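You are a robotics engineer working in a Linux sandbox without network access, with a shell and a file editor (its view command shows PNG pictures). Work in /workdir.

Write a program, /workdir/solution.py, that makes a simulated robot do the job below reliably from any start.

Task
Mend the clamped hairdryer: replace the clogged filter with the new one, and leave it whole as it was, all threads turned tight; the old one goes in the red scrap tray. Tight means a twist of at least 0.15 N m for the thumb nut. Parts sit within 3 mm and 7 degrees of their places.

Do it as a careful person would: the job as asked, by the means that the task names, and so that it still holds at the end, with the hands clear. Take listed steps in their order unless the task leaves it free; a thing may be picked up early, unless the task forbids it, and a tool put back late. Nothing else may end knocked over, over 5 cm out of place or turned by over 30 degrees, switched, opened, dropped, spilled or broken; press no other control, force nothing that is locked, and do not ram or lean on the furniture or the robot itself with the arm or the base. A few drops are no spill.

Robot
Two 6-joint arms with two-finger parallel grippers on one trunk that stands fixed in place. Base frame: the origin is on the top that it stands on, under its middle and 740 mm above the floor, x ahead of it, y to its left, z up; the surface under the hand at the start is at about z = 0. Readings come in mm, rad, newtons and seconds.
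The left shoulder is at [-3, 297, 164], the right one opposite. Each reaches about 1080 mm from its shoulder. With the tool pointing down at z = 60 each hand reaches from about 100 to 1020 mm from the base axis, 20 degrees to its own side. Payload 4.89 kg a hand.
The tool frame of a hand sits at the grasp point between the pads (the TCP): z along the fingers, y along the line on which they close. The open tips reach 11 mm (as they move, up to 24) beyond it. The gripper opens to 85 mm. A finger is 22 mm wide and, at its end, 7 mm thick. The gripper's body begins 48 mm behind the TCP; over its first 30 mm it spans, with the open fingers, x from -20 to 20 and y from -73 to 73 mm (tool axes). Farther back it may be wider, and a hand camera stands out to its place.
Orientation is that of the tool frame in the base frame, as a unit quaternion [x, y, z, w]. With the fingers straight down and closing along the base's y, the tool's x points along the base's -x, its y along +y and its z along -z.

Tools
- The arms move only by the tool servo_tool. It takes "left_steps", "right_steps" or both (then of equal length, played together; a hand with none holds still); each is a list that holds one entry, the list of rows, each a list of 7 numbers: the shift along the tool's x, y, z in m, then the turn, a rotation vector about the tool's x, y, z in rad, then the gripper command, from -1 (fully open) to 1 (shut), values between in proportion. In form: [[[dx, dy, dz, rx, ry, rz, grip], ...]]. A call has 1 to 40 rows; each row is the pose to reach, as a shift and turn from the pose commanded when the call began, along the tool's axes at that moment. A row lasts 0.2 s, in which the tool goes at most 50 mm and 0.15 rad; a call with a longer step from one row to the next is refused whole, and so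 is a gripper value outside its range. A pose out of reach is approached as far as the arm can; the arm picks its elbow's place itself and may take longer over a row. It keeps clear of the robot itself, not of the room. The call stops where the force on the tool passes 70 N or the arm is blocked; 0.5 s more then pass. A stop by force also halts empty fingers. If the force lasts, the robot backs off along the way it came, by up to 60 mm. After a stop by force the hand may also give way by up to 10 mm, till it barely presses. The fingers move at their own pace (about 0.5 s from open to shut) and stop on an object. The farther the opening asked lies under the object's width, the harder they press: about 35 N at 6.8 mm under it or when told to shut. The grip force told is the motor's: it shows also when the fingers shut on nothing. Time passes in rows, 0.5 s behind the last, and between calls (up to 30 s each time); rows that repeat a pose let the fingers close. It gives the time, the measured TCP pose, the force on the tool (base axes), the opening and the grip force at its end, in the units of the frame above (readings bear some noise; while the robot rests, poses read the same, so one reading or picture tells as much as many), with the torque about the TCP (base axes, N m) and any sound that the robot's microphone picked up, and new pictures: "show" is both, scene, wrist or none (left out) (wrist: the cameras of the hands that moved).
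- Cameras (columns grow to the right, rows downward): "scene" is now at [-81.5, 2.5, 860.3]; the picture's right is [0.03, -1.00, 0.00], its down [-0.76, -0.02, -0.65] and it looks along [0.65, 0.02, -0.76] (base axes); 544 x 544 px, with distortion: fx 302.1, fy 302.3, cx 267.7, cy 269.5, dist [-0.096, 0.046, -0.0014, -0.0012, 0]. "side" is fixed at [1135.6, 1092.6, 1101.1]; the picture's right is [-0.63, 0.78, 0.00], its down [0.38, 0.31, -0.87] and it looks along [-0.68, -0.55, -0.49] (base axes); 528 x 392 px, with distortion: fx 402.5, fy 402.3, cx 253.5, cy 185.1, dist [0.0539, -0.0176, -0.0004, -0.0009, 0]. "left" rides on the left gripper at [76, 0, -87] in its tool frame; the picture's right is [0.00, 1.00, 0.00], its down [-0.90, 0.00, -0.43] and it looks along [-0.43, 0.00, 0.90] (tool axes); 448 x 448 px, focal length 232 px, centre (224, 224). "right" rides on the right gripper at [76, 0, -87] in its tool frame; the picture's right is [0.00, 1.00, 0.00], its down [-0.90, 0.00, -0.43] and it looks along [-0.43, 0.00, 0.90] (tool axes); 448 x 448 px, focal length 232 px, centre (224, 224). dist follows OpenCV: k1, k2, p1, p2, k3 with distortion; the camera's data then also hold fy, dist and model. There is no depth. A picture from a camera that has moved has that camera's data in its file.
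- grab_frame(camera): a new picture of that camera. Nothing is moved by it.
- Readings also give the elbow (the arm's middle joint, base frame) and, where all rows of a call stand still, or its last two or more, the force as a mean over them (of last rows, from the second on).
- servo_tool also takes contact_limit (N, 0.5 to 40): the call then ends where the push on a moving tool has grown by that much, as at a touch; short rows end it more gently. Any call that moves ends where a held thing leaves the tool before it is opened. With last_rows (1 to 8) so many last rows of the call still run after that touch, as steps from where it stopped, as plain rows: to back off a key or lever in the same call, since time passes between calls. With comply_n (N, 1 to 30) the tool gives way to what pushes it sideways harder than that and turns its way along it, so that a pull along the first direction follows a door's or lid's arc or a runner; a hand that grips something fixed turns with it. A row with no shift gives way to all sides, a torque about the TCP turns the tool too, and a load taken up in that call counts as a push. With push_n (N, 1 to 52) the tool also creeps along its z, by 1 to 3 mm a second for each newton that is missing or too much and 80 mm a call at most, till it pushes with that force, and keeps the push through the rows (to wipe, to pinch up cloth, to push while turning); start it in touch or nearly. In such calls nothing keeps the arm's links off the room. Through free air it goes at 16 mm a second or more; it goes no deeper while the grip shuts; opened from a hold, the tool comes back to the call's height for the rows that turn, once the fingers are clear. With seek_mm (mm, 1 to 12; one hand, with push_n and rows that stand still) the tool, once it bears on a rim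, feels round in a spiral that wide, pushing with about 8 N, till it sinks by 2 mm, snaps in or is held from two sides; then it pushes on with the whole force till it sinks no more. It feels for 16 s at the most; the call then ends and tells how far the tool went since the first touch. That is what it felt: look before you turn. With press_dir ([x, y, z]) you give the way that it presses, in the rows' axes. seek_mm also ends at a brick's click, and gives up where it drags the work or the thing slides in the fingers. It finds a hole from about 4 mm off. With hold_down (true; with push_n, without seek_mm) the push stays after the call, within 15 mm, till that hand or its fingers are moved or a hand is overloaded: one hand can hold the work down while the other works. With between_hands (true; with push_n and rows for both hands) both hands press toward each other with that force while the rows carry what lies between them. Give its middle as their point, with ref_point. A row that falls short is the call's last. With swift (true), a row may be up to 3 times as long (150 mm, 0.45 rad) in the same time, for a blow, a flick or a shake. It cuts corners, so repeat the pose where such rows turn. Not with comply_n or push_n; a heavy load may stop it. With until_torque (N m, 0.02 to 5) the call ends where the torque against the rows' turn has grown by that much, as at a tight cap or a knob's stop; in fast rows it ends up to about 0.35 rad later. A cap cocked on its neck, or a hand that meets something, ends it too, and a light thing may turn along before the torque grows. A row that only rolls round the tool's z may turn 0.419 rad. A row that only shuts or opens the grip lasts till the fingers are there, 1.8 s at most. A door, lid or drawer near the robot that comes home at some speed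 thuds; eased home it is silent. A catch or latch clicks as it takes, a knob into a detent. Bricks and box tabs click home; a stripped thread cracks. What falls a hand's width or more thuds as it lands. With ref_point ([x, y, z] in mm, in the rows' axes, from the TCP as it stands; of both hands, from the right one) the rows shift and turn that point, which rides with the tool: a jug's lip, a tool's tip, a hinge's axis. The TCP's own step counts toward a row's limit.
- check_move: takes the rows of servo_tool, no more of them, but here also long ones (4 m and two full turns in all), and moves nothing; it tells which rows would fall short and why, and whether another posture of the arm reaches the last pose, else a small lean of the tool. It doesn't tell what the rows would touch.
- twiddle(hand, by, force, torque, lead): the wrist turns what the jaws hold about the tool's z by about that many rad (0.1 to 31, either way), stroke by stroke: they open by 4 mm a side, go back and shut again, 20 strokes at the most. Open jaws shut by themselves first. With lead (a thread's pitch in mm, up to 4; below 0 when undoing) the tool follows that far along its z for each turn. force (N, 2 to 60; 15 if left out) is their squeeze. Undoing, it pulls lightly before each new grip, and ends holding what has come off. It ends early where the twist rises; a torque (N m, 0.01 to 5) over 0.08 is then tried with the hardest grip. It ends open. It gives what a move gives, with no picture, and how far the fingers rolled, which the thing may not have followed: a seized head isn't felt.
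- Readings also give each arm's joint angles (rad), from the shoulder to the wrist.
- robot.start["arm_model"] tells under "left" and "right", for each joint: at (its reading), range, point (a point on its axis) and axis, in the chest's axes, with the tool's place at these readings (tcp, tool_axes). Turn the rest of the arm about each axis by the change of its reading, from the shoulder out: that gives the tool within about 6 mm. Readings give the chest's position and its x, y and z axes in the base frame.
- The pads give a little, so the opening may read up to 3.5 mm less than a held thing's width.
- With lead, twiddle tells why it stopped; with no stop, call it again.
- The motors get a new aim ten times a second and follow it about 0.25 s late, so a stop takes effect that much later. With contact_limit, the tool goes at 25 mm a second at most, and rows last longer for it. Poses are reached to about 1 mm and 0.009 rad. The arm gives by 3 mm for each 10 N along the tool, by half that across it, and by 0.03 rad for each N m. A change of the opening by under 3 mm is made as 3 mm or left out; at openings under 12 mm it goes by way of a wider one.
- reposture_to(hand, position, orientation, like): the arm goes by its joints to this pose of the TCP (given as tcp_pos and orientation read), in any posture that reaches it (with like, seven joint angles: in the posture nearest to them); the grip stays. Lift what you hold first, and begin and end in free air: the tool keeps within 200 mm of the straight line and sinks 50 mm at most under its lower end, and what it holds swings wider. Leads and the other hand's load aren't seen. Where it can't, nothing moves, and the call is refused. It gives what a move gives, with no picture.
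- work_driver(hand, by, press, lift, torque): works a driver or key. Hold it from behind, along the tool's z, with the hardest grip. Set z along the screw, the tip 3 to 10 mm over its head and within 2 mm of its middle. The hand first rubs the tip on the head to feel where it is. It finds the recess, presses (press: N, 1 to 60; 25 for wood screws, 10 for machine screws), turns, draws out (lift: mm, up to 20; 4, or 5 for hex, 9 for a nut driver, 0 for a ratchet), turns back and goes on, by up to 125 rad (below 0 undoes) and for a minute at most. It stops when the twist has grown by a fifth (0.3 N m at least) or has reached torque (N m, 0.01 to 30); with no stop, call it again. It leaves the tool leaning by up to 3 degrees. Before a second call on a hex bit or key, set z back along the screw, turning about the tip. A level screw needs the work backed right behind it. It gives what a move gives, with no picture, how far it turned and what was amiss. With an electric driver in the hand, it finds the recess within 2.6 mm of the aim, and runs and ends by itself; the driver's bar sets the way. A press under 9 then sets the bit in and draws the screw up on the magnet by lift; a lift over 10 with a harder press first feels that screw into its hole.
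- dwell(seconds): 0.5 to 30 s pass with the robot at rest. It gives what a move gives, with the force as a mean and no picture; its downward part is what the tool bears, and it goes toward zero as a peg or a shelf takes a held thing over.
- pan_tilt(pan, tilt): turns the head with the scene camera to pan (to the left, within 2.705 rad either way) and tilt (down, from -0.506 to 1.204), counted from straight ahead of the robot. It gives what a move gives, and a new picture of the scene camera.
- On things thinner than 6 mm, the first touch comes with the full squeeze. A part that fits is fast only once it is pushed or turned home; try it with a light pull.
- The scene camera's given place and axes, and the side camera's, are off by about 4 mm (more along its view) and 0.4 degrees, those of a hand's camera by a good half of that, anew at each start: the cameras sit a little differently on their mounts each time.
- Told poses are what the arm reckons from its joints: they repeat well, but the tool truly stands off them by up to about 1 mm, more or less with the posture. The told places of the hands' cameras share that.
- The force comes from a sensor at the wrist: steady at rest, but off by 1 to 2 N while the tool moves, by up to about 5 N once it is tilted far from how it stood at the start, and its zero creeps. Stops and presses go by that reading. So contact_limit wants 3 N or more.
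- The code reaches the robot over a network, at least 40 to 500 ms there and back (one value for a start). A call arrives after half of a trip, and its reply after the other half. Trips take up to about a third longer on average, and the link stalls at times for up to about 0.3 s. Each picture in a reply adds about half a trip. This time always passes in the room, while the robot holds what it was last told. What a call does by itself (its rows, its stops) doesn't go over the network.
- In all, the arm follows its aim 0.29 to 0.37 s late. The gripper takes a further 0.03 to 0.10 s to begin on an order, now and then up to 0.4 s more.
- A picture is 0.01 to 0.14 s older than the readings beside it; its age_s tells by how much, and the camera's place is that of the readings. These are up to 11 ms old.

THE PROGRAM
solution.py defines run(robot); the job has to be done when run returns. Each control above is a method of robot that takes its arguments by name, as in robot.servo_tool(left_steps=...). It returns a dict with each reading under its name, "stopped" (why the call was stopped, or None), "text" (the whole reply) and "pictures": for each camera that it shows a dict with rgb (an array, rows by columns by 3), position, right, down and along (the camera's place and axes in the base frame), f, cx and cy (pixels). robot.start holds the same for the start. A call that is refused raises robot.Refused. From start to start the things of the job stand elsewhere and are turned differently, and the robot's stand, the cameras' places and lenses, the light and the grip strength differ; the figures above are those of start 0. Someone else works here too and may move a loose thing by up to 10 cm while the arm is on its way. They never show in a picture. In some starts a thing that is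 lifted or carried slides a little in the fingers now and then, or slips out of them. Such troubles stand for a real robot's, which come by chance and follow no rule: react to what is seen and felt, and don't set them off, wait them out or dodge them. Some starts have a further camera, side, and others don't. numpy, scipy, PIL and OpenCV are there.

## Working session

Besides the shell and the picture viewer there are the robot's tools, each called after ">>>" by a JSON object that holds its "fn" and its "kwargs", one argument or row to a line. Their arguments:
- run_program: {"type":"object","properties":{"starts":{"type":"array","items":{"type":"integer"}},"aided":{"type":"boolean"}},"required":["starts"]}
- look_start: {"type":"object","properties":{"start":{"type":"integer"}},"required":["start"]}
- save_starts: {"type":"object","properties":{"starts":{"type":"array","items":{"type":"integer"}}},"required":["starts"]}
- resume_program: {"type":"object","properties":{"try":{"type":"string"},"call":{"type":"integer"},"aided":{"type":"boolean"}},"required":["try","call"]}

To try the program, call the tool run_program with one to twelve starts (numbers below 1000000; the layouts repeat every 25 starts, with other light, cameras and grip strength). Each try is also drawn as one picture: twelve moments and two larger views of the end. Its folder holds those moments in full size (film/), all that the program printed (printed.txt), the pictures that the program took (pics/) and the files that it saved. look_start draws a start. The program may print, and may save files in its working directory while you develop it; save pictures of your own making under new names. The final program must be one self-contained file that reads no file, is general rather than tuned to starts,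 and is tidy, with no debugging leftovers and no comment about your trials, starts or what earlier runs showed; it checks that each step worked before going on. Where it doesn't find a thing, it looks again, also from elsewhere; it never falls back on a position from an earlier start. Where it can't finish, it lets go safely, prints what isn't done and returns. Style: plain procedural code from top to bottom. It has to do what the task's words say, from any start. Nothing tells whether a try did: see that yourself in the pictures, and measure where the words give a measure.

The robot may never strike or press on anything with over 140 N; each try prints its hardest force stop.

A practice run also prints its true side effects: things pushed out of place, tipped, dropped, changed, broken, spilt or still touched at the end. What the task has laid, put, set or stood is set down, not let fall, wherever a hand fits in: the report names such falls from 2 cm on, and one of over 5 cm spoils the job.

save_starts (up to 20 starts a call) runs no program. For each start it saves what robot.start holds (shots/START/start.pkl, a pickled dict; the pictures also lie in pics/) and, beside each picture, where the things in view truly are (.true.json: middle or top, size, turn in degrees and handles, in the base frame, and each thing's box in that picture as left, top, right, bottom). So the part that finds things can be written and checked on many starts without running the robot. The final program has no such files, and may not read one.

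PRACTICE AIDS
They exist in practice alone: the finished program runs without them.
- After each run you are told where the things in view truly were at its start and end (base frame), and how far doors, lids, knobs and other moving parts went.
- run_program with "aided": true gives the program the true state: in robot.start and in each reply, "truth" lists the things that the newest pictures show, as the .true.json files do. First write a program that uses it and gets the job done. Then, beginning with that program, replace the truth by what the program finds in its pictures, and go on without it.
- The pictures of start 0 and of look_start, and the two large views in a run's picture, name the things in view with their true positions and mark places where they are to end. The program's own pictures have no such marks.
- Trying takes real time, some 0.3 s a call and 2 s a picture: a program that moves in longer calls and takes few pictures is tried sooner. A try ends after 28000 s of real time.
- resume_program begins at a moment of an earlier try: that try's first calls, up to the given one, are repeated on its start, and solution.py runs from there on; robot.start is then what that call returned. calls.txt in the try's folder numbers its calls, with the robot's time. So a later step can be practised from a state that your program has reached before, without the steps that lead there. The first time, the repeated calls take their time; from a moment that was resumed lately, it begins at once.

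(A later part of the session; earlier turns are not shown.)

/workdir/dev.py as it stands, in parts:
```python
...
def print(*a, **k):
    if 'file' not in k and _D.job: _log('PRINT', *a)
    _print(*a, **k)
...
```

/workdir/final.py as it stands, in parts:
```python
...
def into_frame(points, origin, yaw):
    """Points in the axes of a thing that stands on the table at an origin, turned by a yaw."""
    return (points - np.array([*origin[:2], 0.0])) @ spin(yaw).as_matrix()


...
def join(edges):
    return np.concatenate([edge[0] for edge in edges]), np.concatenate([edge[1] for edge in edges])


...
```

View /workdir/v/a.png

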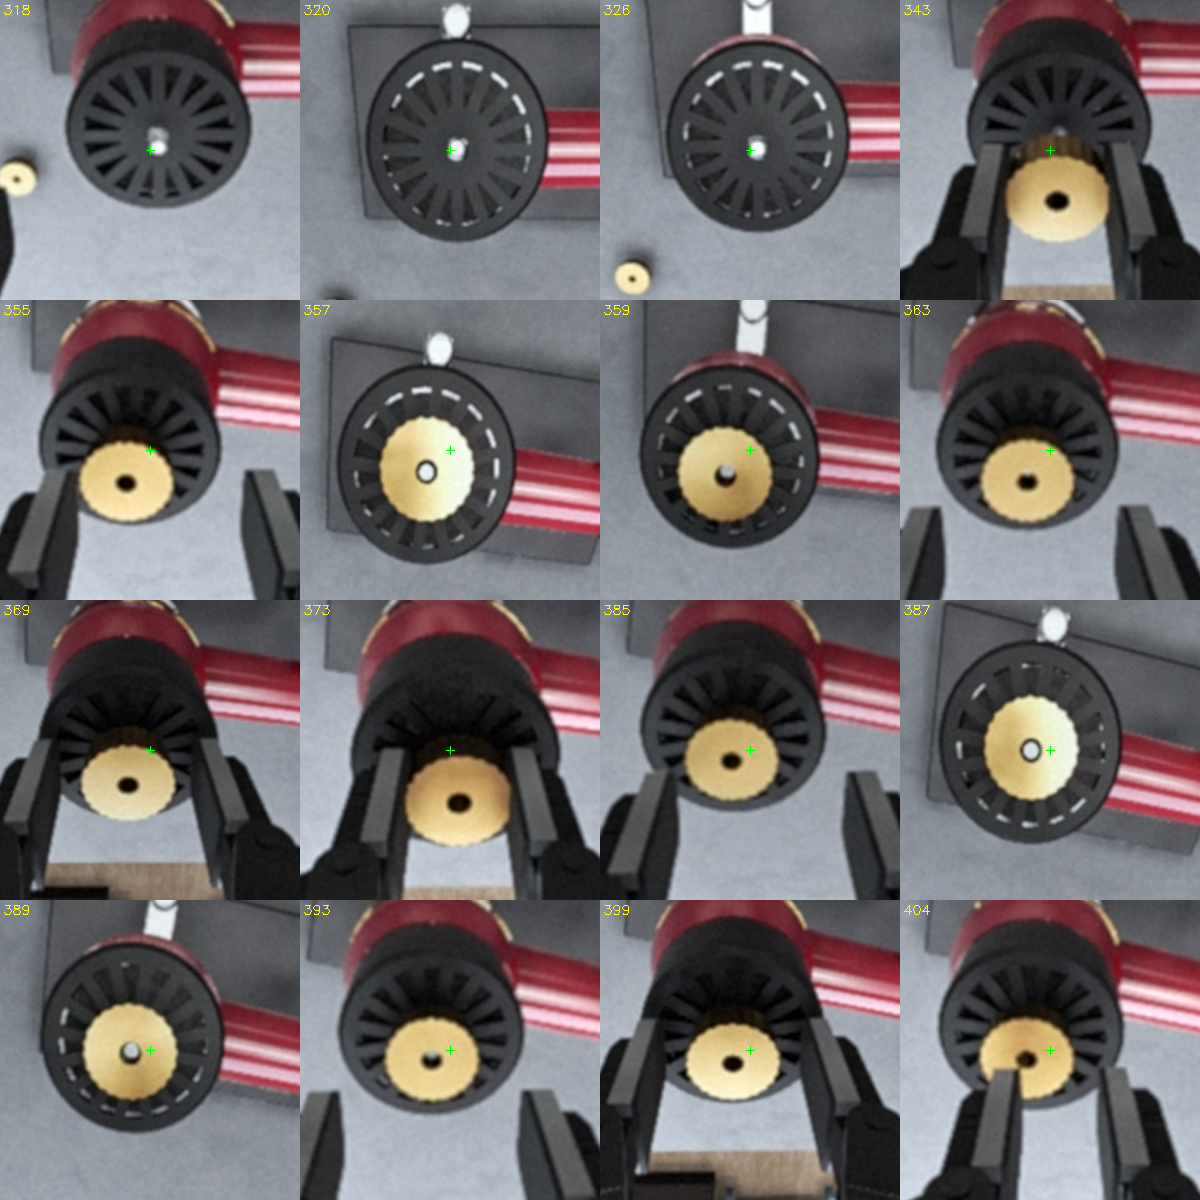

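View /workdir/v/b.png

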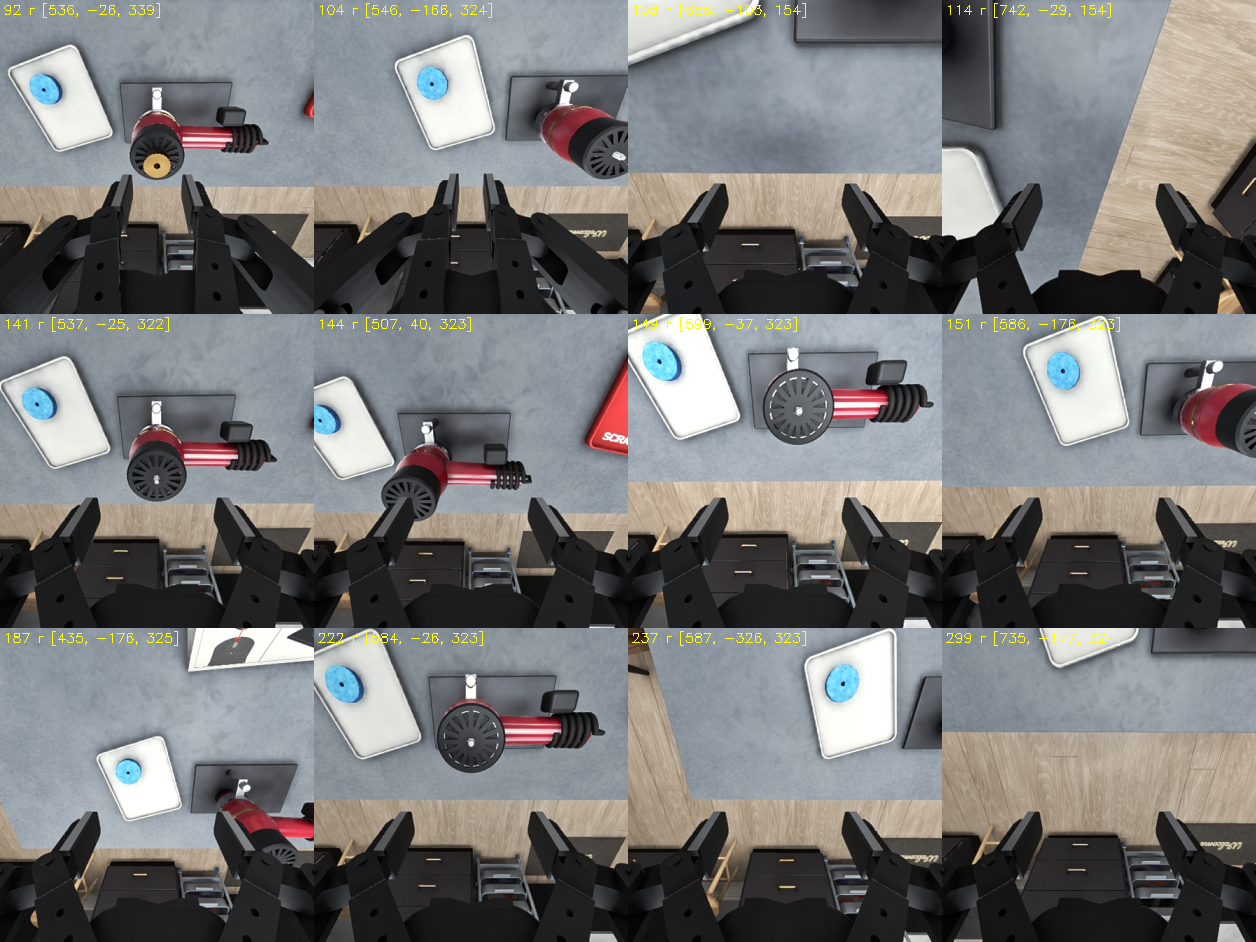

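```bash
cd /workdir && python - <<'EOF'
import glob,re
for f in sorted(glob.glob('runs/0[12]*/dev.txt')):
    L=open(f).read().split('\n')
    for i,l in enumerate(L):
        if 'held thumb nut' in l:
            out=[]
            for m in L[i:i+8]:
                t=m.split()[0] if m.split() else ''
                if 'held' in m and 'thumb' in m: out.append('slide'+re.search(r'slide (\[.*?\])',m).group(1).replace('  ',' ')+' '+(re.search(r'ERR (\[.*?\])',m).group(1).replace('  ',' ') if 'ERR' in m else ''))
                elif 'servo_tool' in m or 'twiddle' in m:
                    p=re.search(r'\[(.*?)\]',m).group(1).split(); F=re.search(r'F \[(.*?)\]',m).group(1).replace(' ','')
                    out.append('%s %s%s (%s) F%s %s'%(t,'SEEK' if ' seek ' in m else '','TW' if 'twiddle' in m else '',','.join(p),F if 'seek' in m else '',m.split(' seek ')[1][:0] if ' seek ' in m else ''))
                    if 'twiddle' in m: break
                elif 'find' in m: break
            print(f.split('/')[1][:11],' | '.join(out)[:230])
EOF
```

```text
014_start1 slide[ 0.2 -0.4 0. ] [1.5 0.4 0.6] | 700.1  (579.9,-178.4,213.8) F  | 704.5 SEEK (579.8,-178.2,213.7) F0.6,-1.4,-0.6  | 770.1 TW (580.1,-178.1,210.7) F 
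014_start2 slide[0.3 0.5 0. ] [-0.5 0.5 -0.6] | 563.9  (550.2,13.1,213.6) F  | 581.2 SEEK (549.9,12.7,212.7) F8.3,7.2,8.1  | 646.3 TW (550.4,12.9,209.7) F 
014_start3 slide[0. 0.2 0. ] [ 0.5 -0.2 0.3] | 568.4  (425.,46.7,214.1) F  | 573.1 SEEK (424.9,46.6,213.8) F0.6,1.6,-0.1  | 636.2 TW (425.1,46.4,209.7) F 
015_start25 slide[-0. -0.1 0. ]  | 585.6  (555.,-60.7,213.6) F  | 590.4 SEEK (555.7,-61.3,213.3) F-3.5,2.2,-0.4  | 652.2 TW (555.4,-61.2,210.5) F 
015_start30 slide[0.6 0. 0. ]  | 580.5  (602.6,32.4,213.9) F  | 585.4 SEEK (602.6,32.3,213.7) F2.3,1.3,-0.8  | 651.0 TW (603.2,32.3,211.1) F 
015_start31 slide[-0.3 0.2 0. ]  | 639.5  (533.2,-48.9,213.7) F  | 644.1 SEEK (533.3,-48.8,213.6) F-1.6,-1.3,-0.6  | 708.9 TW (532.6,-48.7,211.1) F 
015_start32 slide[0.9 0.1 0. ]  | 641.7  (523.6,-46.4,212.8) F  | 646.2 SEEK (523.5,-46.4,212.8) F0.5,-0.7,0.8  | 712.8 TW (524.1,-45.7,209.8) F 
015_start33 slide[ 0.6 -0.1 0. ]  | 611.2  (505.9,-81.5,214.4) F  | 615.7 SEEK (506.,-81.5,214.3) F-0.6,-0.1,1.0  | 679.0 TW (505.2,-81.4,211.5) F 
015_start35 slide[0. 0. 0.]  | 632.7  (547.8,-151.6,213.6) F  | 650.1 SEEK (547.6,-151.5,213.3) F-3.6,2.2,5.0  | 714.3 TW (547.2,-151.2,210.) F 
017_start1 slide[-0.6 0.1 0. ] [-0.1 0.5 -0. ] | 782.4  (581.5,-178.8,216.) F  | 787.6 SEEK (581.5,-179.,213.8) F-3.0,3.1,1.1  | 850.9 TW (581.6,-178.8,210.4) F 
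017_start2 slide[0.1 0.2 0. ] [-0.2 0. -0. ] | 989.0  (550.7,13.2,213.7) F  | 992.7 SEEK (550.5,13.1,213.6) F1.3,1.5,0.6  | 1056.9 TW (550.5,12.9,211.5) F 
017_start3 slide[-0.  0.6 0. ] [ 1. -0.5 0. ] | 1039.2  (425.7,46.4,214.3) F  | 1042.6 SEEK (425.6,46.3,214.2) F1.3,0.8,0.5  | 1106.9 TW (424.8,45.9,210.7) F 
017_start6 slide[ 1.1 -0.  0. ] [ 0.3 -0.1 0.1] | 1161.3  (533.1,-48.7,213.8) F  | 1166.0 SEEK (533.,-48.5,213.6) F-0.5,-1.3,1.0  | 1229.3 TW (532.9,-48.7,210.3) F 
018_start7 slide[-0.3 -0.  0. ] [0.1 0.2 0.2] | 803.9  (524.1,-46.6,213.7) F  | 807.7 SEEK (523.9,-46.5,213.7) F1.1,-0.6,0.5  | 872.1 TW (523.,-46.6,210.2) F 
019_start1 slide[-0.2 -0.5 0. ] [ 0.2 -0.1 0.1] | 1149.5  (581.2,-178.4,213.9) F  | 1156.4 SEEK (585.5,-180.6,214.5) F-3.8,2.9,-0.8  | 1221.3 TW (580.9,-178.5,211.2) F 
019_start10 slide[ 0.5 -0.3 0. ] [ 0.3 -0.5 0.2] | 1334.0  (548.5,-150.9,214.4) F  | 1339.7 SEEK (548.4,-150.9,214.4) F-1.7,1.8,0.9  | 1404.4 TW (548.1,-150.8,210.8) F 
019_start2 slide[-0.3 0.4 0. ] [-0.6 -0.2 -0.1] | 896.7  (551.3,13.,213.6) F  | 901.4 SEEK (551.2,12.8,213.4) F0.8,2.2,-0.5  | 967.1 TW (550.8,13.4,210.4) F 
020_start0 slide[ 0. -0.  0.5] [-0.2 0.2 -0.1] | 1320.3  (554.9,-60.9,213.8) F  | 1325.4 SEEK (555.1,-60.9,213.6) F-0.7,2.3,1.5  | 1390.3 TW (554.8,-61.,209.5) F 
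020_start1 slide[ 0. -0.5 0.5] [ 0.5 -0.2 0.6] | 932.4  (580.3,-178.2,214.2) F  | 936.8 SEEK (580.1,-178.1,214.1) F0.7,-1.1,-0.4  | 1002.9 TW (580.1,-178.1,211.4) F 
020_start5 slide[ 0. -0.2 -0. ] [-0.1 0.6 0.3] | 937.4  (603.3,33.,213.9) F  | 940.9 SEEK (603.3,33.,213.9) F1.2,-0.1,0.1  | 1005.3 TW (603.3,32.6,210.5) F 
020_start6 slide[ 0.  0.3 -0.5] [ 0.6 -0.1 -0.7] | 1037.9  (533.1,-49.,214.) F  | 1042.6 SEEK (533.8,-48.7,214.1) F-4.3,-2.4,0.6  | 1105.9 TW (532.2,-49.,210.6) F 
020_start7 slide[0. 0. 0.5] [-0.1 0.2 0.4] | 942.2  (523.,-48.2,213.9) F  | 953.6 SEEK (522.3,-47.8,213.1) F1.9,-1.0,-0.6  | 1018.9 TW (522.3,-47.6,210.3) F 
020_start9 slide[-0.  0.2 0.5] [ 0.9 0.8 -0.4] | 1291.6  (643.,-68.9,213.9) F  | 1295.4 SEEK (642.9,-68.9,213.9) F-0.5,-1.2,0.4  | 1358.6 TW (641.9,-69.2,211.9) F 
021_start1 slide[0. 0. 1.] [0.4 0.1 1.3] | 1038.6  (581.4,-178.4,214.) F  | 1056.1 SEEK (581.7,-180.1,211.9) F1.7,-0.4,6.3  | 1121.0 TW (581.6,-180.,209.2) F 
021_start10 slide[ 0. -0.2 -0. ] [ 0.6 -0.2 0.2] | 1606.5  (549.5,-151.2,213.7) F  | 1624.1 SEEK (556.4,-156.3,214.5) F-3.4,10.6,6.3  | 1688.5 TW (549.3,-153.3,211.3) F 
021_start12 slide[0. 0. 0.5] [-0.1 0.7 0.3] | 2295.0  (613.7,-26.6,213.2) F  | 2300.8 SEEK (613.1,-27.2,212.6) F0.3,1.0,1.2  | 2364.6 TW (612.8,-26.8,209.8) F 
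021_start2 slide[0. 0.5 0. ] [-0.4 0.4 0.2] | 1213.4  (550.4,13.2,213.1) F  | 1218.1 SEEK (550.4,13.1,212.9) F0.4,0.9,1.0  | 1281.6 TW (550.6,12.8,209.9) F 
021_start7 slide[ 0. -0.2 0.5] [ 0.1 -0.2 0.3] | 914.6  (523.4,-46.6,213.7) F  | 926.6 SEEK (523.1,-47.,212.7) F-2.3,1.2,0.9  | 992.0 TW (523.5,-46.8,209.3) F 
021_start8 slide[ 0. -0.2 0.5] [-1.4 0.  0.6] | 2311.4  (505.4,-81.1,213.9) F  | 2316.2 SEEK (505.3,-81.2,213.6) F-1.9,0.9,-0.4  | 2379.2 TW (504.4,-81.5,211.1) F 
022_start0 slide[ 0. -0.  0.5] [-0.3 -0.4 0.3] | 1175.8  (553.2,-60.9,214.) F  | 1180.5 SEEK (553.,-60.8,213.9) F1.1,-1.2,0.2  | 1246.3 TW (554.,-60.5,210.4) F 
022_start1 slide[-0. -0.5 0.5] [1. 0.3 0.3] | 1101.3  (580.6,-178.5,214.5) F  | 1107.8 SEEK (585.2,-180.5,215.2) F-4.2,3.4,-0.4  | 1109.0  (584.5,-180.2,214.9) F  | 1114.9 SEEK (581.,-178.4,214.) F0.6,-0.8,-0.8  | 1177.0 TW (580.3,-178.6,211
022_start13 slide[ 0.  0.2 -3. ] [ 0.2 -0.2 0.3] | 1483.5  (487.5,-82.3,216.8) F  | 1492.7 SEEK (488.2,-82.8,216.3) F2.4,0.8,-0.2  | 1555.9 TW (487.3,-82.6,212.7) F 
022_start5 slide[-0.  0.5 0.5] [-0.5 1.4 0.3] | 1114.8  (604.2,32.4,213.8) F  | 1119.2 SEEK (604.1,32.5,213.7) F0.9,-1.9,0.2  | 1184.2 TW (603.,32.3,210.5) F 
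022_start6 slide[ 0.  0.2 -0.5] [ 0.6 0.1 -0.4] | 1300.5  (532.6,-49.3,213.5) F  | 1305.3 SEEK (532.6,-49.4,213.4) F0.9,0.6,0.2  | 1367.8 TW (532.1,-49.2,210.8) F 
022_start9 slide[ 0.  0.2 -0. ] [ 0.8 0.2 -0.3] | 1022.6  (642.3,-69.,213.6) F  | 1026.0 SEEK (641.9,-69.1,213.5) F0.1,-2.0,-0.1  | 1089.5 TW (641.6,-69.2,211.) F 
```

```bash
cd /workdir && for d in runs/023_start*; do echo -n "$d: "; awk '{t[NR]=$2; c[NR]=$4} END{for(i=2;i<=NR;i++) if(c[i]=="twiddle") printf "(%.1f, tw %.0f) ", t[i-1]-t[i-2], t[i]-t[i-1]; print ""}' $d/calls.txt; done; grep -h " seek " runs/02[012]*/dev.txt | sed 's/.* seek //' | cut -c1-90 | sed 's/[0-9.]\+/N/g' | sort | uniq -c | sort -rn
```

```text
runs/023_start37: (0.9, tw 66) (0.9, tw 66) (0.9, tw 36) 
runs/023_start38: (0.9, tw 66) (1.0, tw 66) (0.9, tw 49) (3.7, tw 64) (1.0, tw 72) 
runs/023_start39: (3.3, tw 68) (1.3, tw 69) (1.3, tw 38) (4.2, tw 64) (1.3, tw 64) (1.3, tw 15) 
runs/023_start40: (1.3, tw 67) (1.2, tw 69) (1.2, tw 37) (5.6, tw 65) (1.3, tw 66) (1.2, tw 16) 
runs/023_start41: (1.1, tw 68) (3.1, tw 68) (1.1, tw 38) (6.9, tw 64) (1.1, tw 65) (1.1, tw 16) 
runs/023_start42: (1.1, tw 68) (1.1, tw 66) (3.0, tw 50) (4.3, tw 63) (1.3, tw 71) 
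runs/023_start43: (3.0, tw 68) (1.3, tw 69) (1.2, tw 24) (17.2, tw 65) (10.7, tw 65) 
runs/023_start44: (0.9, tw 68) (1.0, tw 68) (1.0, tw 24) (4.6, tw 64) (0.9, tw 63) (0.9, tw 25) 
runs/023_start45: (1.0, tw 65) (0.9, tw 67) (0.9, tw 22) (4.9, tw 62) (0.9, tw 64) (0.9, tw 37) 
runs/023_start46: (1.1, tw 68) (1.1, tw 68) (2.9, tw 38) (5.1, tw 65) (1.1, tw 66) (1.2, tw 25) 
runs/023_start47: (1.1, tw 65) (2.9, tw 65) (1.1, tw 50) (5.8, tw 62) (1.1, tw 64) (1.0, tw 12) 
runs/023_start48: (1.0, tw 65) (1.0, tw 65) (2.8, tw 36) (5.6, tw 63) (1.0, tw 63) (1.0, tw 24) 
     17 stopped in row N (left hand): it sank and bears again, or is held from two sides; the comm
     13 stopped in row N (right hand): it sank and bears again, or is held from two sides; the com
     12 
      1 stopped in row N (right hand): the held thing left the tool; the commanded pose is now the
```

```bash
cd /workdir && python - <<'EOF'
import glob,re
for f in sorted(glob.glob('runs/0[012]*/dev.txt')):
    L=open(f).read().split('\n')
    for i,l in enumerate(L):
        if 'slipped out' in l:
            staged=any('STAGE drop' in m for m in L[max(0,i-2):i])
            left=[m for m in L[max(0,i-3):i] if 'left the tool' in m]
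            nx=next((m for m in L[i:] if ' find ' in m),'')
            p=re.search(r'\[(.*?)\]',left[-1]).group(1).split() if left else None
            if not staged: print(f.split('/')[1],l.split()[0],l.split('PRINT')[1][:22],'at',p,'->',re.sub(' +',' ',nx)[:95])
EOF
grep -l "slipped" runs/0*/printed.txt | tr '\n' ' '; ls runs | wc -l
```

```text
014_start1 438.2  The new filter: it sl at None ->  440.9 find new filter pic 50 [ 495.7 -360.7 13. ] tilt 1.7 sc 0.85 ERR [ 0.7 -0.7 1. ] ttilt 0
014_start1 508.8  The lint screen: it s at ['377.7', '302.8', '163.7'] ->  512.6 find lint screen pic 62 [377.8 303.5 4.9] tilt 2.2 sc 0.91 ERR [ 0.8 0.5 -0.1] ttilt 0
015_start25 507.7  The intake cover: it  at ['657.2', '447.3', '237.5'] ->  511.1 find intake cover pic 64 [622.3 554.6 14.8] tilt 1.7 sc 0.60
015_start31 268.6  The thumb nut: it sli at ['532.', '-48.8', '238.5'] ->  276.3 find thumb nut pic 26 [532.3 -48.4 194.5] tilt 1.1 sc 0.80
015_start32 606.3  The thumb nut: it sli at ['404.7', '-182.8', '54.6'] ->  611.3 find thumb nut pic 74 [ 402.9 -182.5 6.5] tilt 2.0 sc 0.94
015_start34 276.8  The thumb nut: it sli at ['657.3', '405.6', '66.'] ->  282.7 find thumb nut pic 26 [656.9 405.4 6.7] tilt 3.9 sc 0.95
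015_start34 424.2  The new filter: it sl at ['696.5', '-69.7', '237.9'] -> 
016_start10 549.5  While letting go: it  at None ->  554.4 find new filter pic 59 [ 547.9 -150.6 160.5] tilt 2.3 sc 0.74 ERR [-0.1 -0.6 0.5] ttilt 
017_start3 445.6  The new filter: it sl at None ->  543.4 find new filter pic 75 [443.9 46.8 194.6] tilt 23.3 sc 0.46 ERR [-78.1 -0.2 -23.4] ttilt
017_start6 481.2  While letting go: it  at None ->  491.1 find new filter pic 59 [ 521.9 -184.6 7.3] tilt 0.7 sc 0.91 ERR [ 0.9 -0.6 -0.7] ttilt 0
017_start6 1037.5  The thumb nut: it sli at None -> 1067.0 find thumb nut pic 129 [ 430.1 -170.5 15. ] tilt 85.6 sc 0.48 ERR [-0.9 0.5 2. ] ttilt 9
018_start1 860.6  The thumb nut: it sli at ['455.3', '-8.9', '77.8'] ->  864.8 find thumb nut pic 102 [449. -22. 5.9] tilt 2.8 sc 0.95
018_start6 1459.1  The thumb nut: it sli at ['425.2', '-176.7', '77.3'] -> 1464.0 find thumb nut pic 167 [ 420.5 -182.2 7. ] tilt 2.0 sc 0.93 ERR [-0.5 -0.2 -0. ] ttilt 1
019_start1 1050.9  The thumb nut: it sli at ['429.', '-45.5', '68.7'] -> 1056.3 find thumb nut pic 137 [425.5 -41.7 4. ] tilt 1.5 sc 0.94
019_start6 1105.8  The thumb nut: it sli at ['426.2', '-176.8', '66.5'] -> 1111.6 find thumb nut pic 122 [ 425.7 -177.8 7.1] tilt 1.6 sc 0.93 ERR [0.7 0.2 0.1] ttilt 180
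019_start6 1356.8  The thumb nut: it sli at ['426.6', '-177.1', '61.5'] -> 1362.9 find thumb nut pic 157 [ 427.2 -177.9 5.7] tilt 1.9 sc 0.94 ERR [ 0.2 -0.9 -1.3] ttilt 1
019_start6 1491.8  The thumb nut: it sli at ['426.7', '-176.4', '60.1'] -> 1497.7 find thumb nut pic 177 [ 418.7 -174.8 3.6] tilt 1.5 sc 0.93
020_start10 462.9  The clogged filter: i at None ->  468.0 find clogged filter pic 52 [ 547.7 -151.8 160.5] tilt 2.3 sc 0.67 ERR [-0.3 0.2 0.5] tti
020_start7 525.8  The clogged filter: i at ['524.', '-46.2', '193.9'] ->  534.0 find clogged filter pic 62 [521.1 -50.1 172.2] tilt 29.0 sc 0.49 ERR [ 55.1 -84.1 154.2]
021_start11 5187.8  The lint screen: it s at None -> 6684.8 find lint screen pic 637 [399.1 -17.3 21.3] tilt 45.5 sc 0.45
022_start13 974.8  The thumb nut: it sli at ['330.', '338.7', '65.2'] ->  984.5 find thumb nut pic 93 [325.4 318.2 7.3] tilt 0.8 sc 0.94 ERR [-0.6 0.2 0.3] ttilt 0
runs/014_start1/printed.txt runs/015_start25/printed.txt runs/015_start31/printed.txt runs/015_start32/printed.txt runs/015_start34/printed.txt runs/016_start10/printed.txt runs/017_start3/printed.txt runs/017_start6/printed.txt runs/018_start1/printed.txt runs/018_start6/printed.txt runs/019_start1/printed.txt runs/019_start6/printed.txt runs/020_start0/printed.txt runs/020_start1/printed.txt runs/020_start10/printed.txt runs/020_start2/printed.txt runs/020_start3/printed.txt runs/020_start5/printed.txt runs/020_start6/printed.txt runs/020_start7/printed.txt runs/020_start8/printed.txt runs/020_start9/printed.txt runs/021_start1/printed.txt runs/021_start10/printed.txt runs/021_start11/printed.txt runs/021_start12/printed.txt runs/021_start2/printed.txt runs/021_start3/printed.txt runs/021_start7/printed.txt runs/021_start8/printed.txt runs/022_start13/printed.txt runs/023_start37/printed.txt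 runs/023_start43/printed.txt 88
```

```bash
cd /workdir && python - <<'EOF'
import glob,re,numpy as np
from final import into_frame
np.set_printoptions(precision=0,suppress=True)
for f in sorted(glob.glob('runs/02[01]*/dev.txt')):
    L=open(f).read().split('\n')
    c=[l for l in L if ' cal ' in l][-1]; b=re.findall(r'\[(.*?)\]',c); axis=np.array(b[2].split(),float); h=np.radians(float(re.search(r'handle (-?\d+)',c).group(1)))
    for i,l in enumerate(L):
        if 'STAGE drop' in l:
            at=np.array(re.search(r'\[(.*?)\]',l).group(1).split(),float)
            nx=next((m for m in L[i:] if ' find ' in m),None)
            if not nx: print(f.split('/')[1],l[18:40],at[:2],'lost'); continue
            p=np.array(re.search(r'\[(.*?)\]',nx).group(1).split(),float); sc=float(re.search(r'sc (\S+)',nx).group(1))
            q=into_frame(p,axis,h)
            print(f.split('/')[1][:11],l.split('drop')[1].split(' at')[0][-12:],at[:2],'r%.0f'%np.hypot(*at[:2]),'->',q,'moved %.0f'%np.hypot(*(q-at)[:2]),'tilt',re.search(r'tilt (\d+)',nx).group(1),'' if sc>.52 else 'weak')
EOF
```

```text
020_start0 ke cover off [32. 38.] r49 -> [96. 89. 16.] moved 82 tilt 171 
020_start0 ake cover on [25. 30.] r39 -> [108. 151.   9.] moved 147 tilt 176 
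020_start0 thumb nut on [21. 63.] r66 -> [115.  62.  17.] moved 94 tilt 2 
020_start1 ew filter on [-14.   1.] r15 -> [-127.  -44.    5.] moved 121 tilt 6 
020_start1 nt screen on [39. 35.] r53 -> [45. 41. 15.] moved 8 tilt 1 
020_start10 humb nut off [25. 45.] r52 -> [25. 45. 17.] moved 1 tilt 4 
020_start10 t screen off [47.  4.] r48 -> [107.  73.  15.] moved 91 tilt 1 
020_start10 nt screen on [71. 25.] r75 -> [-14. 188.   5.] moved 184 tilt 1 
020_start10 ake cover on [25. 46.] r53 -> [53. 94. 17.] moved 55 tilt 177 
020_start2 d filter off [ 7. 10.] r12 -> [ -0.   0. 173.] moved 12 tilt 9 weak
020_start3 ke cover off [-47. -22.] r51 -> [-86. -48.  25.] moved 48 tilt 173 
020_start3 t screen off [-29. -13.] r32 -> [-123.  107.   30.] moved 152 tilt 83 weak
020_start3 ew filter on [-14.  -5.] r15 -> [ -11. -159.   26.] moved 153 tilt 89 
020_start5 humb nut off [-33. -42.] r54 -> [-33. -40.  17.] moved 2 tilt 2 
020_start5 ew filter on [-21.  -6.] r22 -> [ -49. -207.   25.] moved 204 tilt 89 
020_start5 nt screen on [-40.  -0.] r40 -> [-100.  -13.    5.] moved 62 tilt 1 
020_start6 ew filter on [-38.  30.] r49 -> [-44.  28.  17.] moved 7 tilt 2 
020_start6 w filter off [-75.  39.] r85 -> [-72.  54.  17.] moved 16 tilt 22 
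020_start6 ake cover on [-21.   2.] r21 -> [-134.   67.   15.] moved 130 tilt 178 
020_start7 ke cover off [ 3. -2.] r4 -> [ 12.  -1. 182.] moved 9 tilt 36 
020_start7 t screen off [12.  1.] r12 -> [ 44. 100.   6.] moved 104 tilt 1 
020_start7 d filter off [42. 13.] r44 -> [ -3.   1. 183.] moved 47 tilt 23 weak
020_start8 ew filter on [-26. -34.] r43 -> [ -45. -107.   15.] moved 76 tilt 20 
020_start8 intake cover on at [-1 [-19.  -3.] lost
020_start9 ew filter on [-26.  29.] r39 -> [-94.  89.  18.] moved 91 tilt 26 
020_start9 ake cover on [ 28. -11.] r31 -> [-6. 47. 35.] moved 67 tilt 100 weak
021_start1 ew filter on [-14.   1.] r14 -> [-268.   33.   30.] moved 255 tilt 89 
021_start1 nt screen on [39. 34.] r52 -> [36. 34. 14.] moved 3 tilt 1 
021_start10 humb nut off [25. 46.] r52 -> [25. 46. 17.] moved 0 tilt 5 
021_start10 t screen off [48.  4.] r48 -> [149.   3.  11.] moved 102 tilt 16 
021_start10 nt screen on [74.  7.] r75 -> [ 75.   6. 137.] moved 2 tilt 5 
021_start10 ake cover on [25. 46.] r52 -> [-26. 172.  13.] moved 136 tilt 179 
021_start11 humb nut off [38. 19.] r43 -> [112. 177.  10.] moved 174 tilt 26 
021_start11 d filter off [28.  0.] r28 -> [ 73.  15. 140.] moved 48 tilt 7 
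021_start11 ew filter on [-34. -17.] r38 -> [-70. -32.  18.] moved 38 tilt 0 
021_start11 nt screen on [47. 15.] r50 -> [123.  78.  22.] moved 98 tilt 45 weak
021_start12 ke cover off [-46.  12.] r48 -> [-137.   15.   36.] moved 91 tilt 90 
021_start12 ew filter on [-14.   6.] r15 -> [-17.  11. 177.] moved 6 tilt 56 
021_start12 w filter off [-23.  16.] r28 -> [-81.  33.  20.] moved 60 tilt 1 
021_start12 ake cover on [-50.  13.] r52 -> [-60.  28.  15.] moved 17 tilt 165 
021_start12 thumb nut on [-54.  -1.] r54 -> [-54.  -1.  17.] moved 1 tilt 1 
021_start2 d filter off [7. 9.] r12 -> [ 90. 105.   8.] moved 127 tilt 3 
021_start2 ew filter on [-56. -42.] r70 -> [-56. -42.  15.] moved 0 tilt 0 
021_start2 w filter off [-68. -52.] r85 -> [-215.  -81.   26.] moved 150 tilt 89 
021_start2 thumb nut on [-62.   1.] r62 -> [-62.   1.  14.] moved 1 tilt 1 
021_start3 ke cover off [-48. -22.] r52 -> [-62. -59.  19.] moved 40 tilt 163 
021_start3 t screen off [-30. -13.] r33 -> [-98. -23.  16.] moved 68 tilt 25 
021_start3 ew filter on [-13.  -5.] r14 -> [-46. -20.  18.] moved 36 tilt 5 
021_start7 ke cover off [ 3. -1.] r4 -> [ 11.  -6. 182.] moved 9 tilt 37 
021_start7 t screen off [12.  1.] r12 -> [ 82. 158.   6.] moved 172 tilt 2 
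021_start7 d filter off [43. 12.] r45 -> [ 38. 113.   8.] moved 101 tilt 0 
021_start8 ew filter on [-27. -34.] r43 -> [ -56. -102.   17.] moved 75 tilt 22 
021_start8 ake cover on [-18.  -2.] r18 -> [ -3.  -2. 161.] moved 15 tilt 177 weak
```

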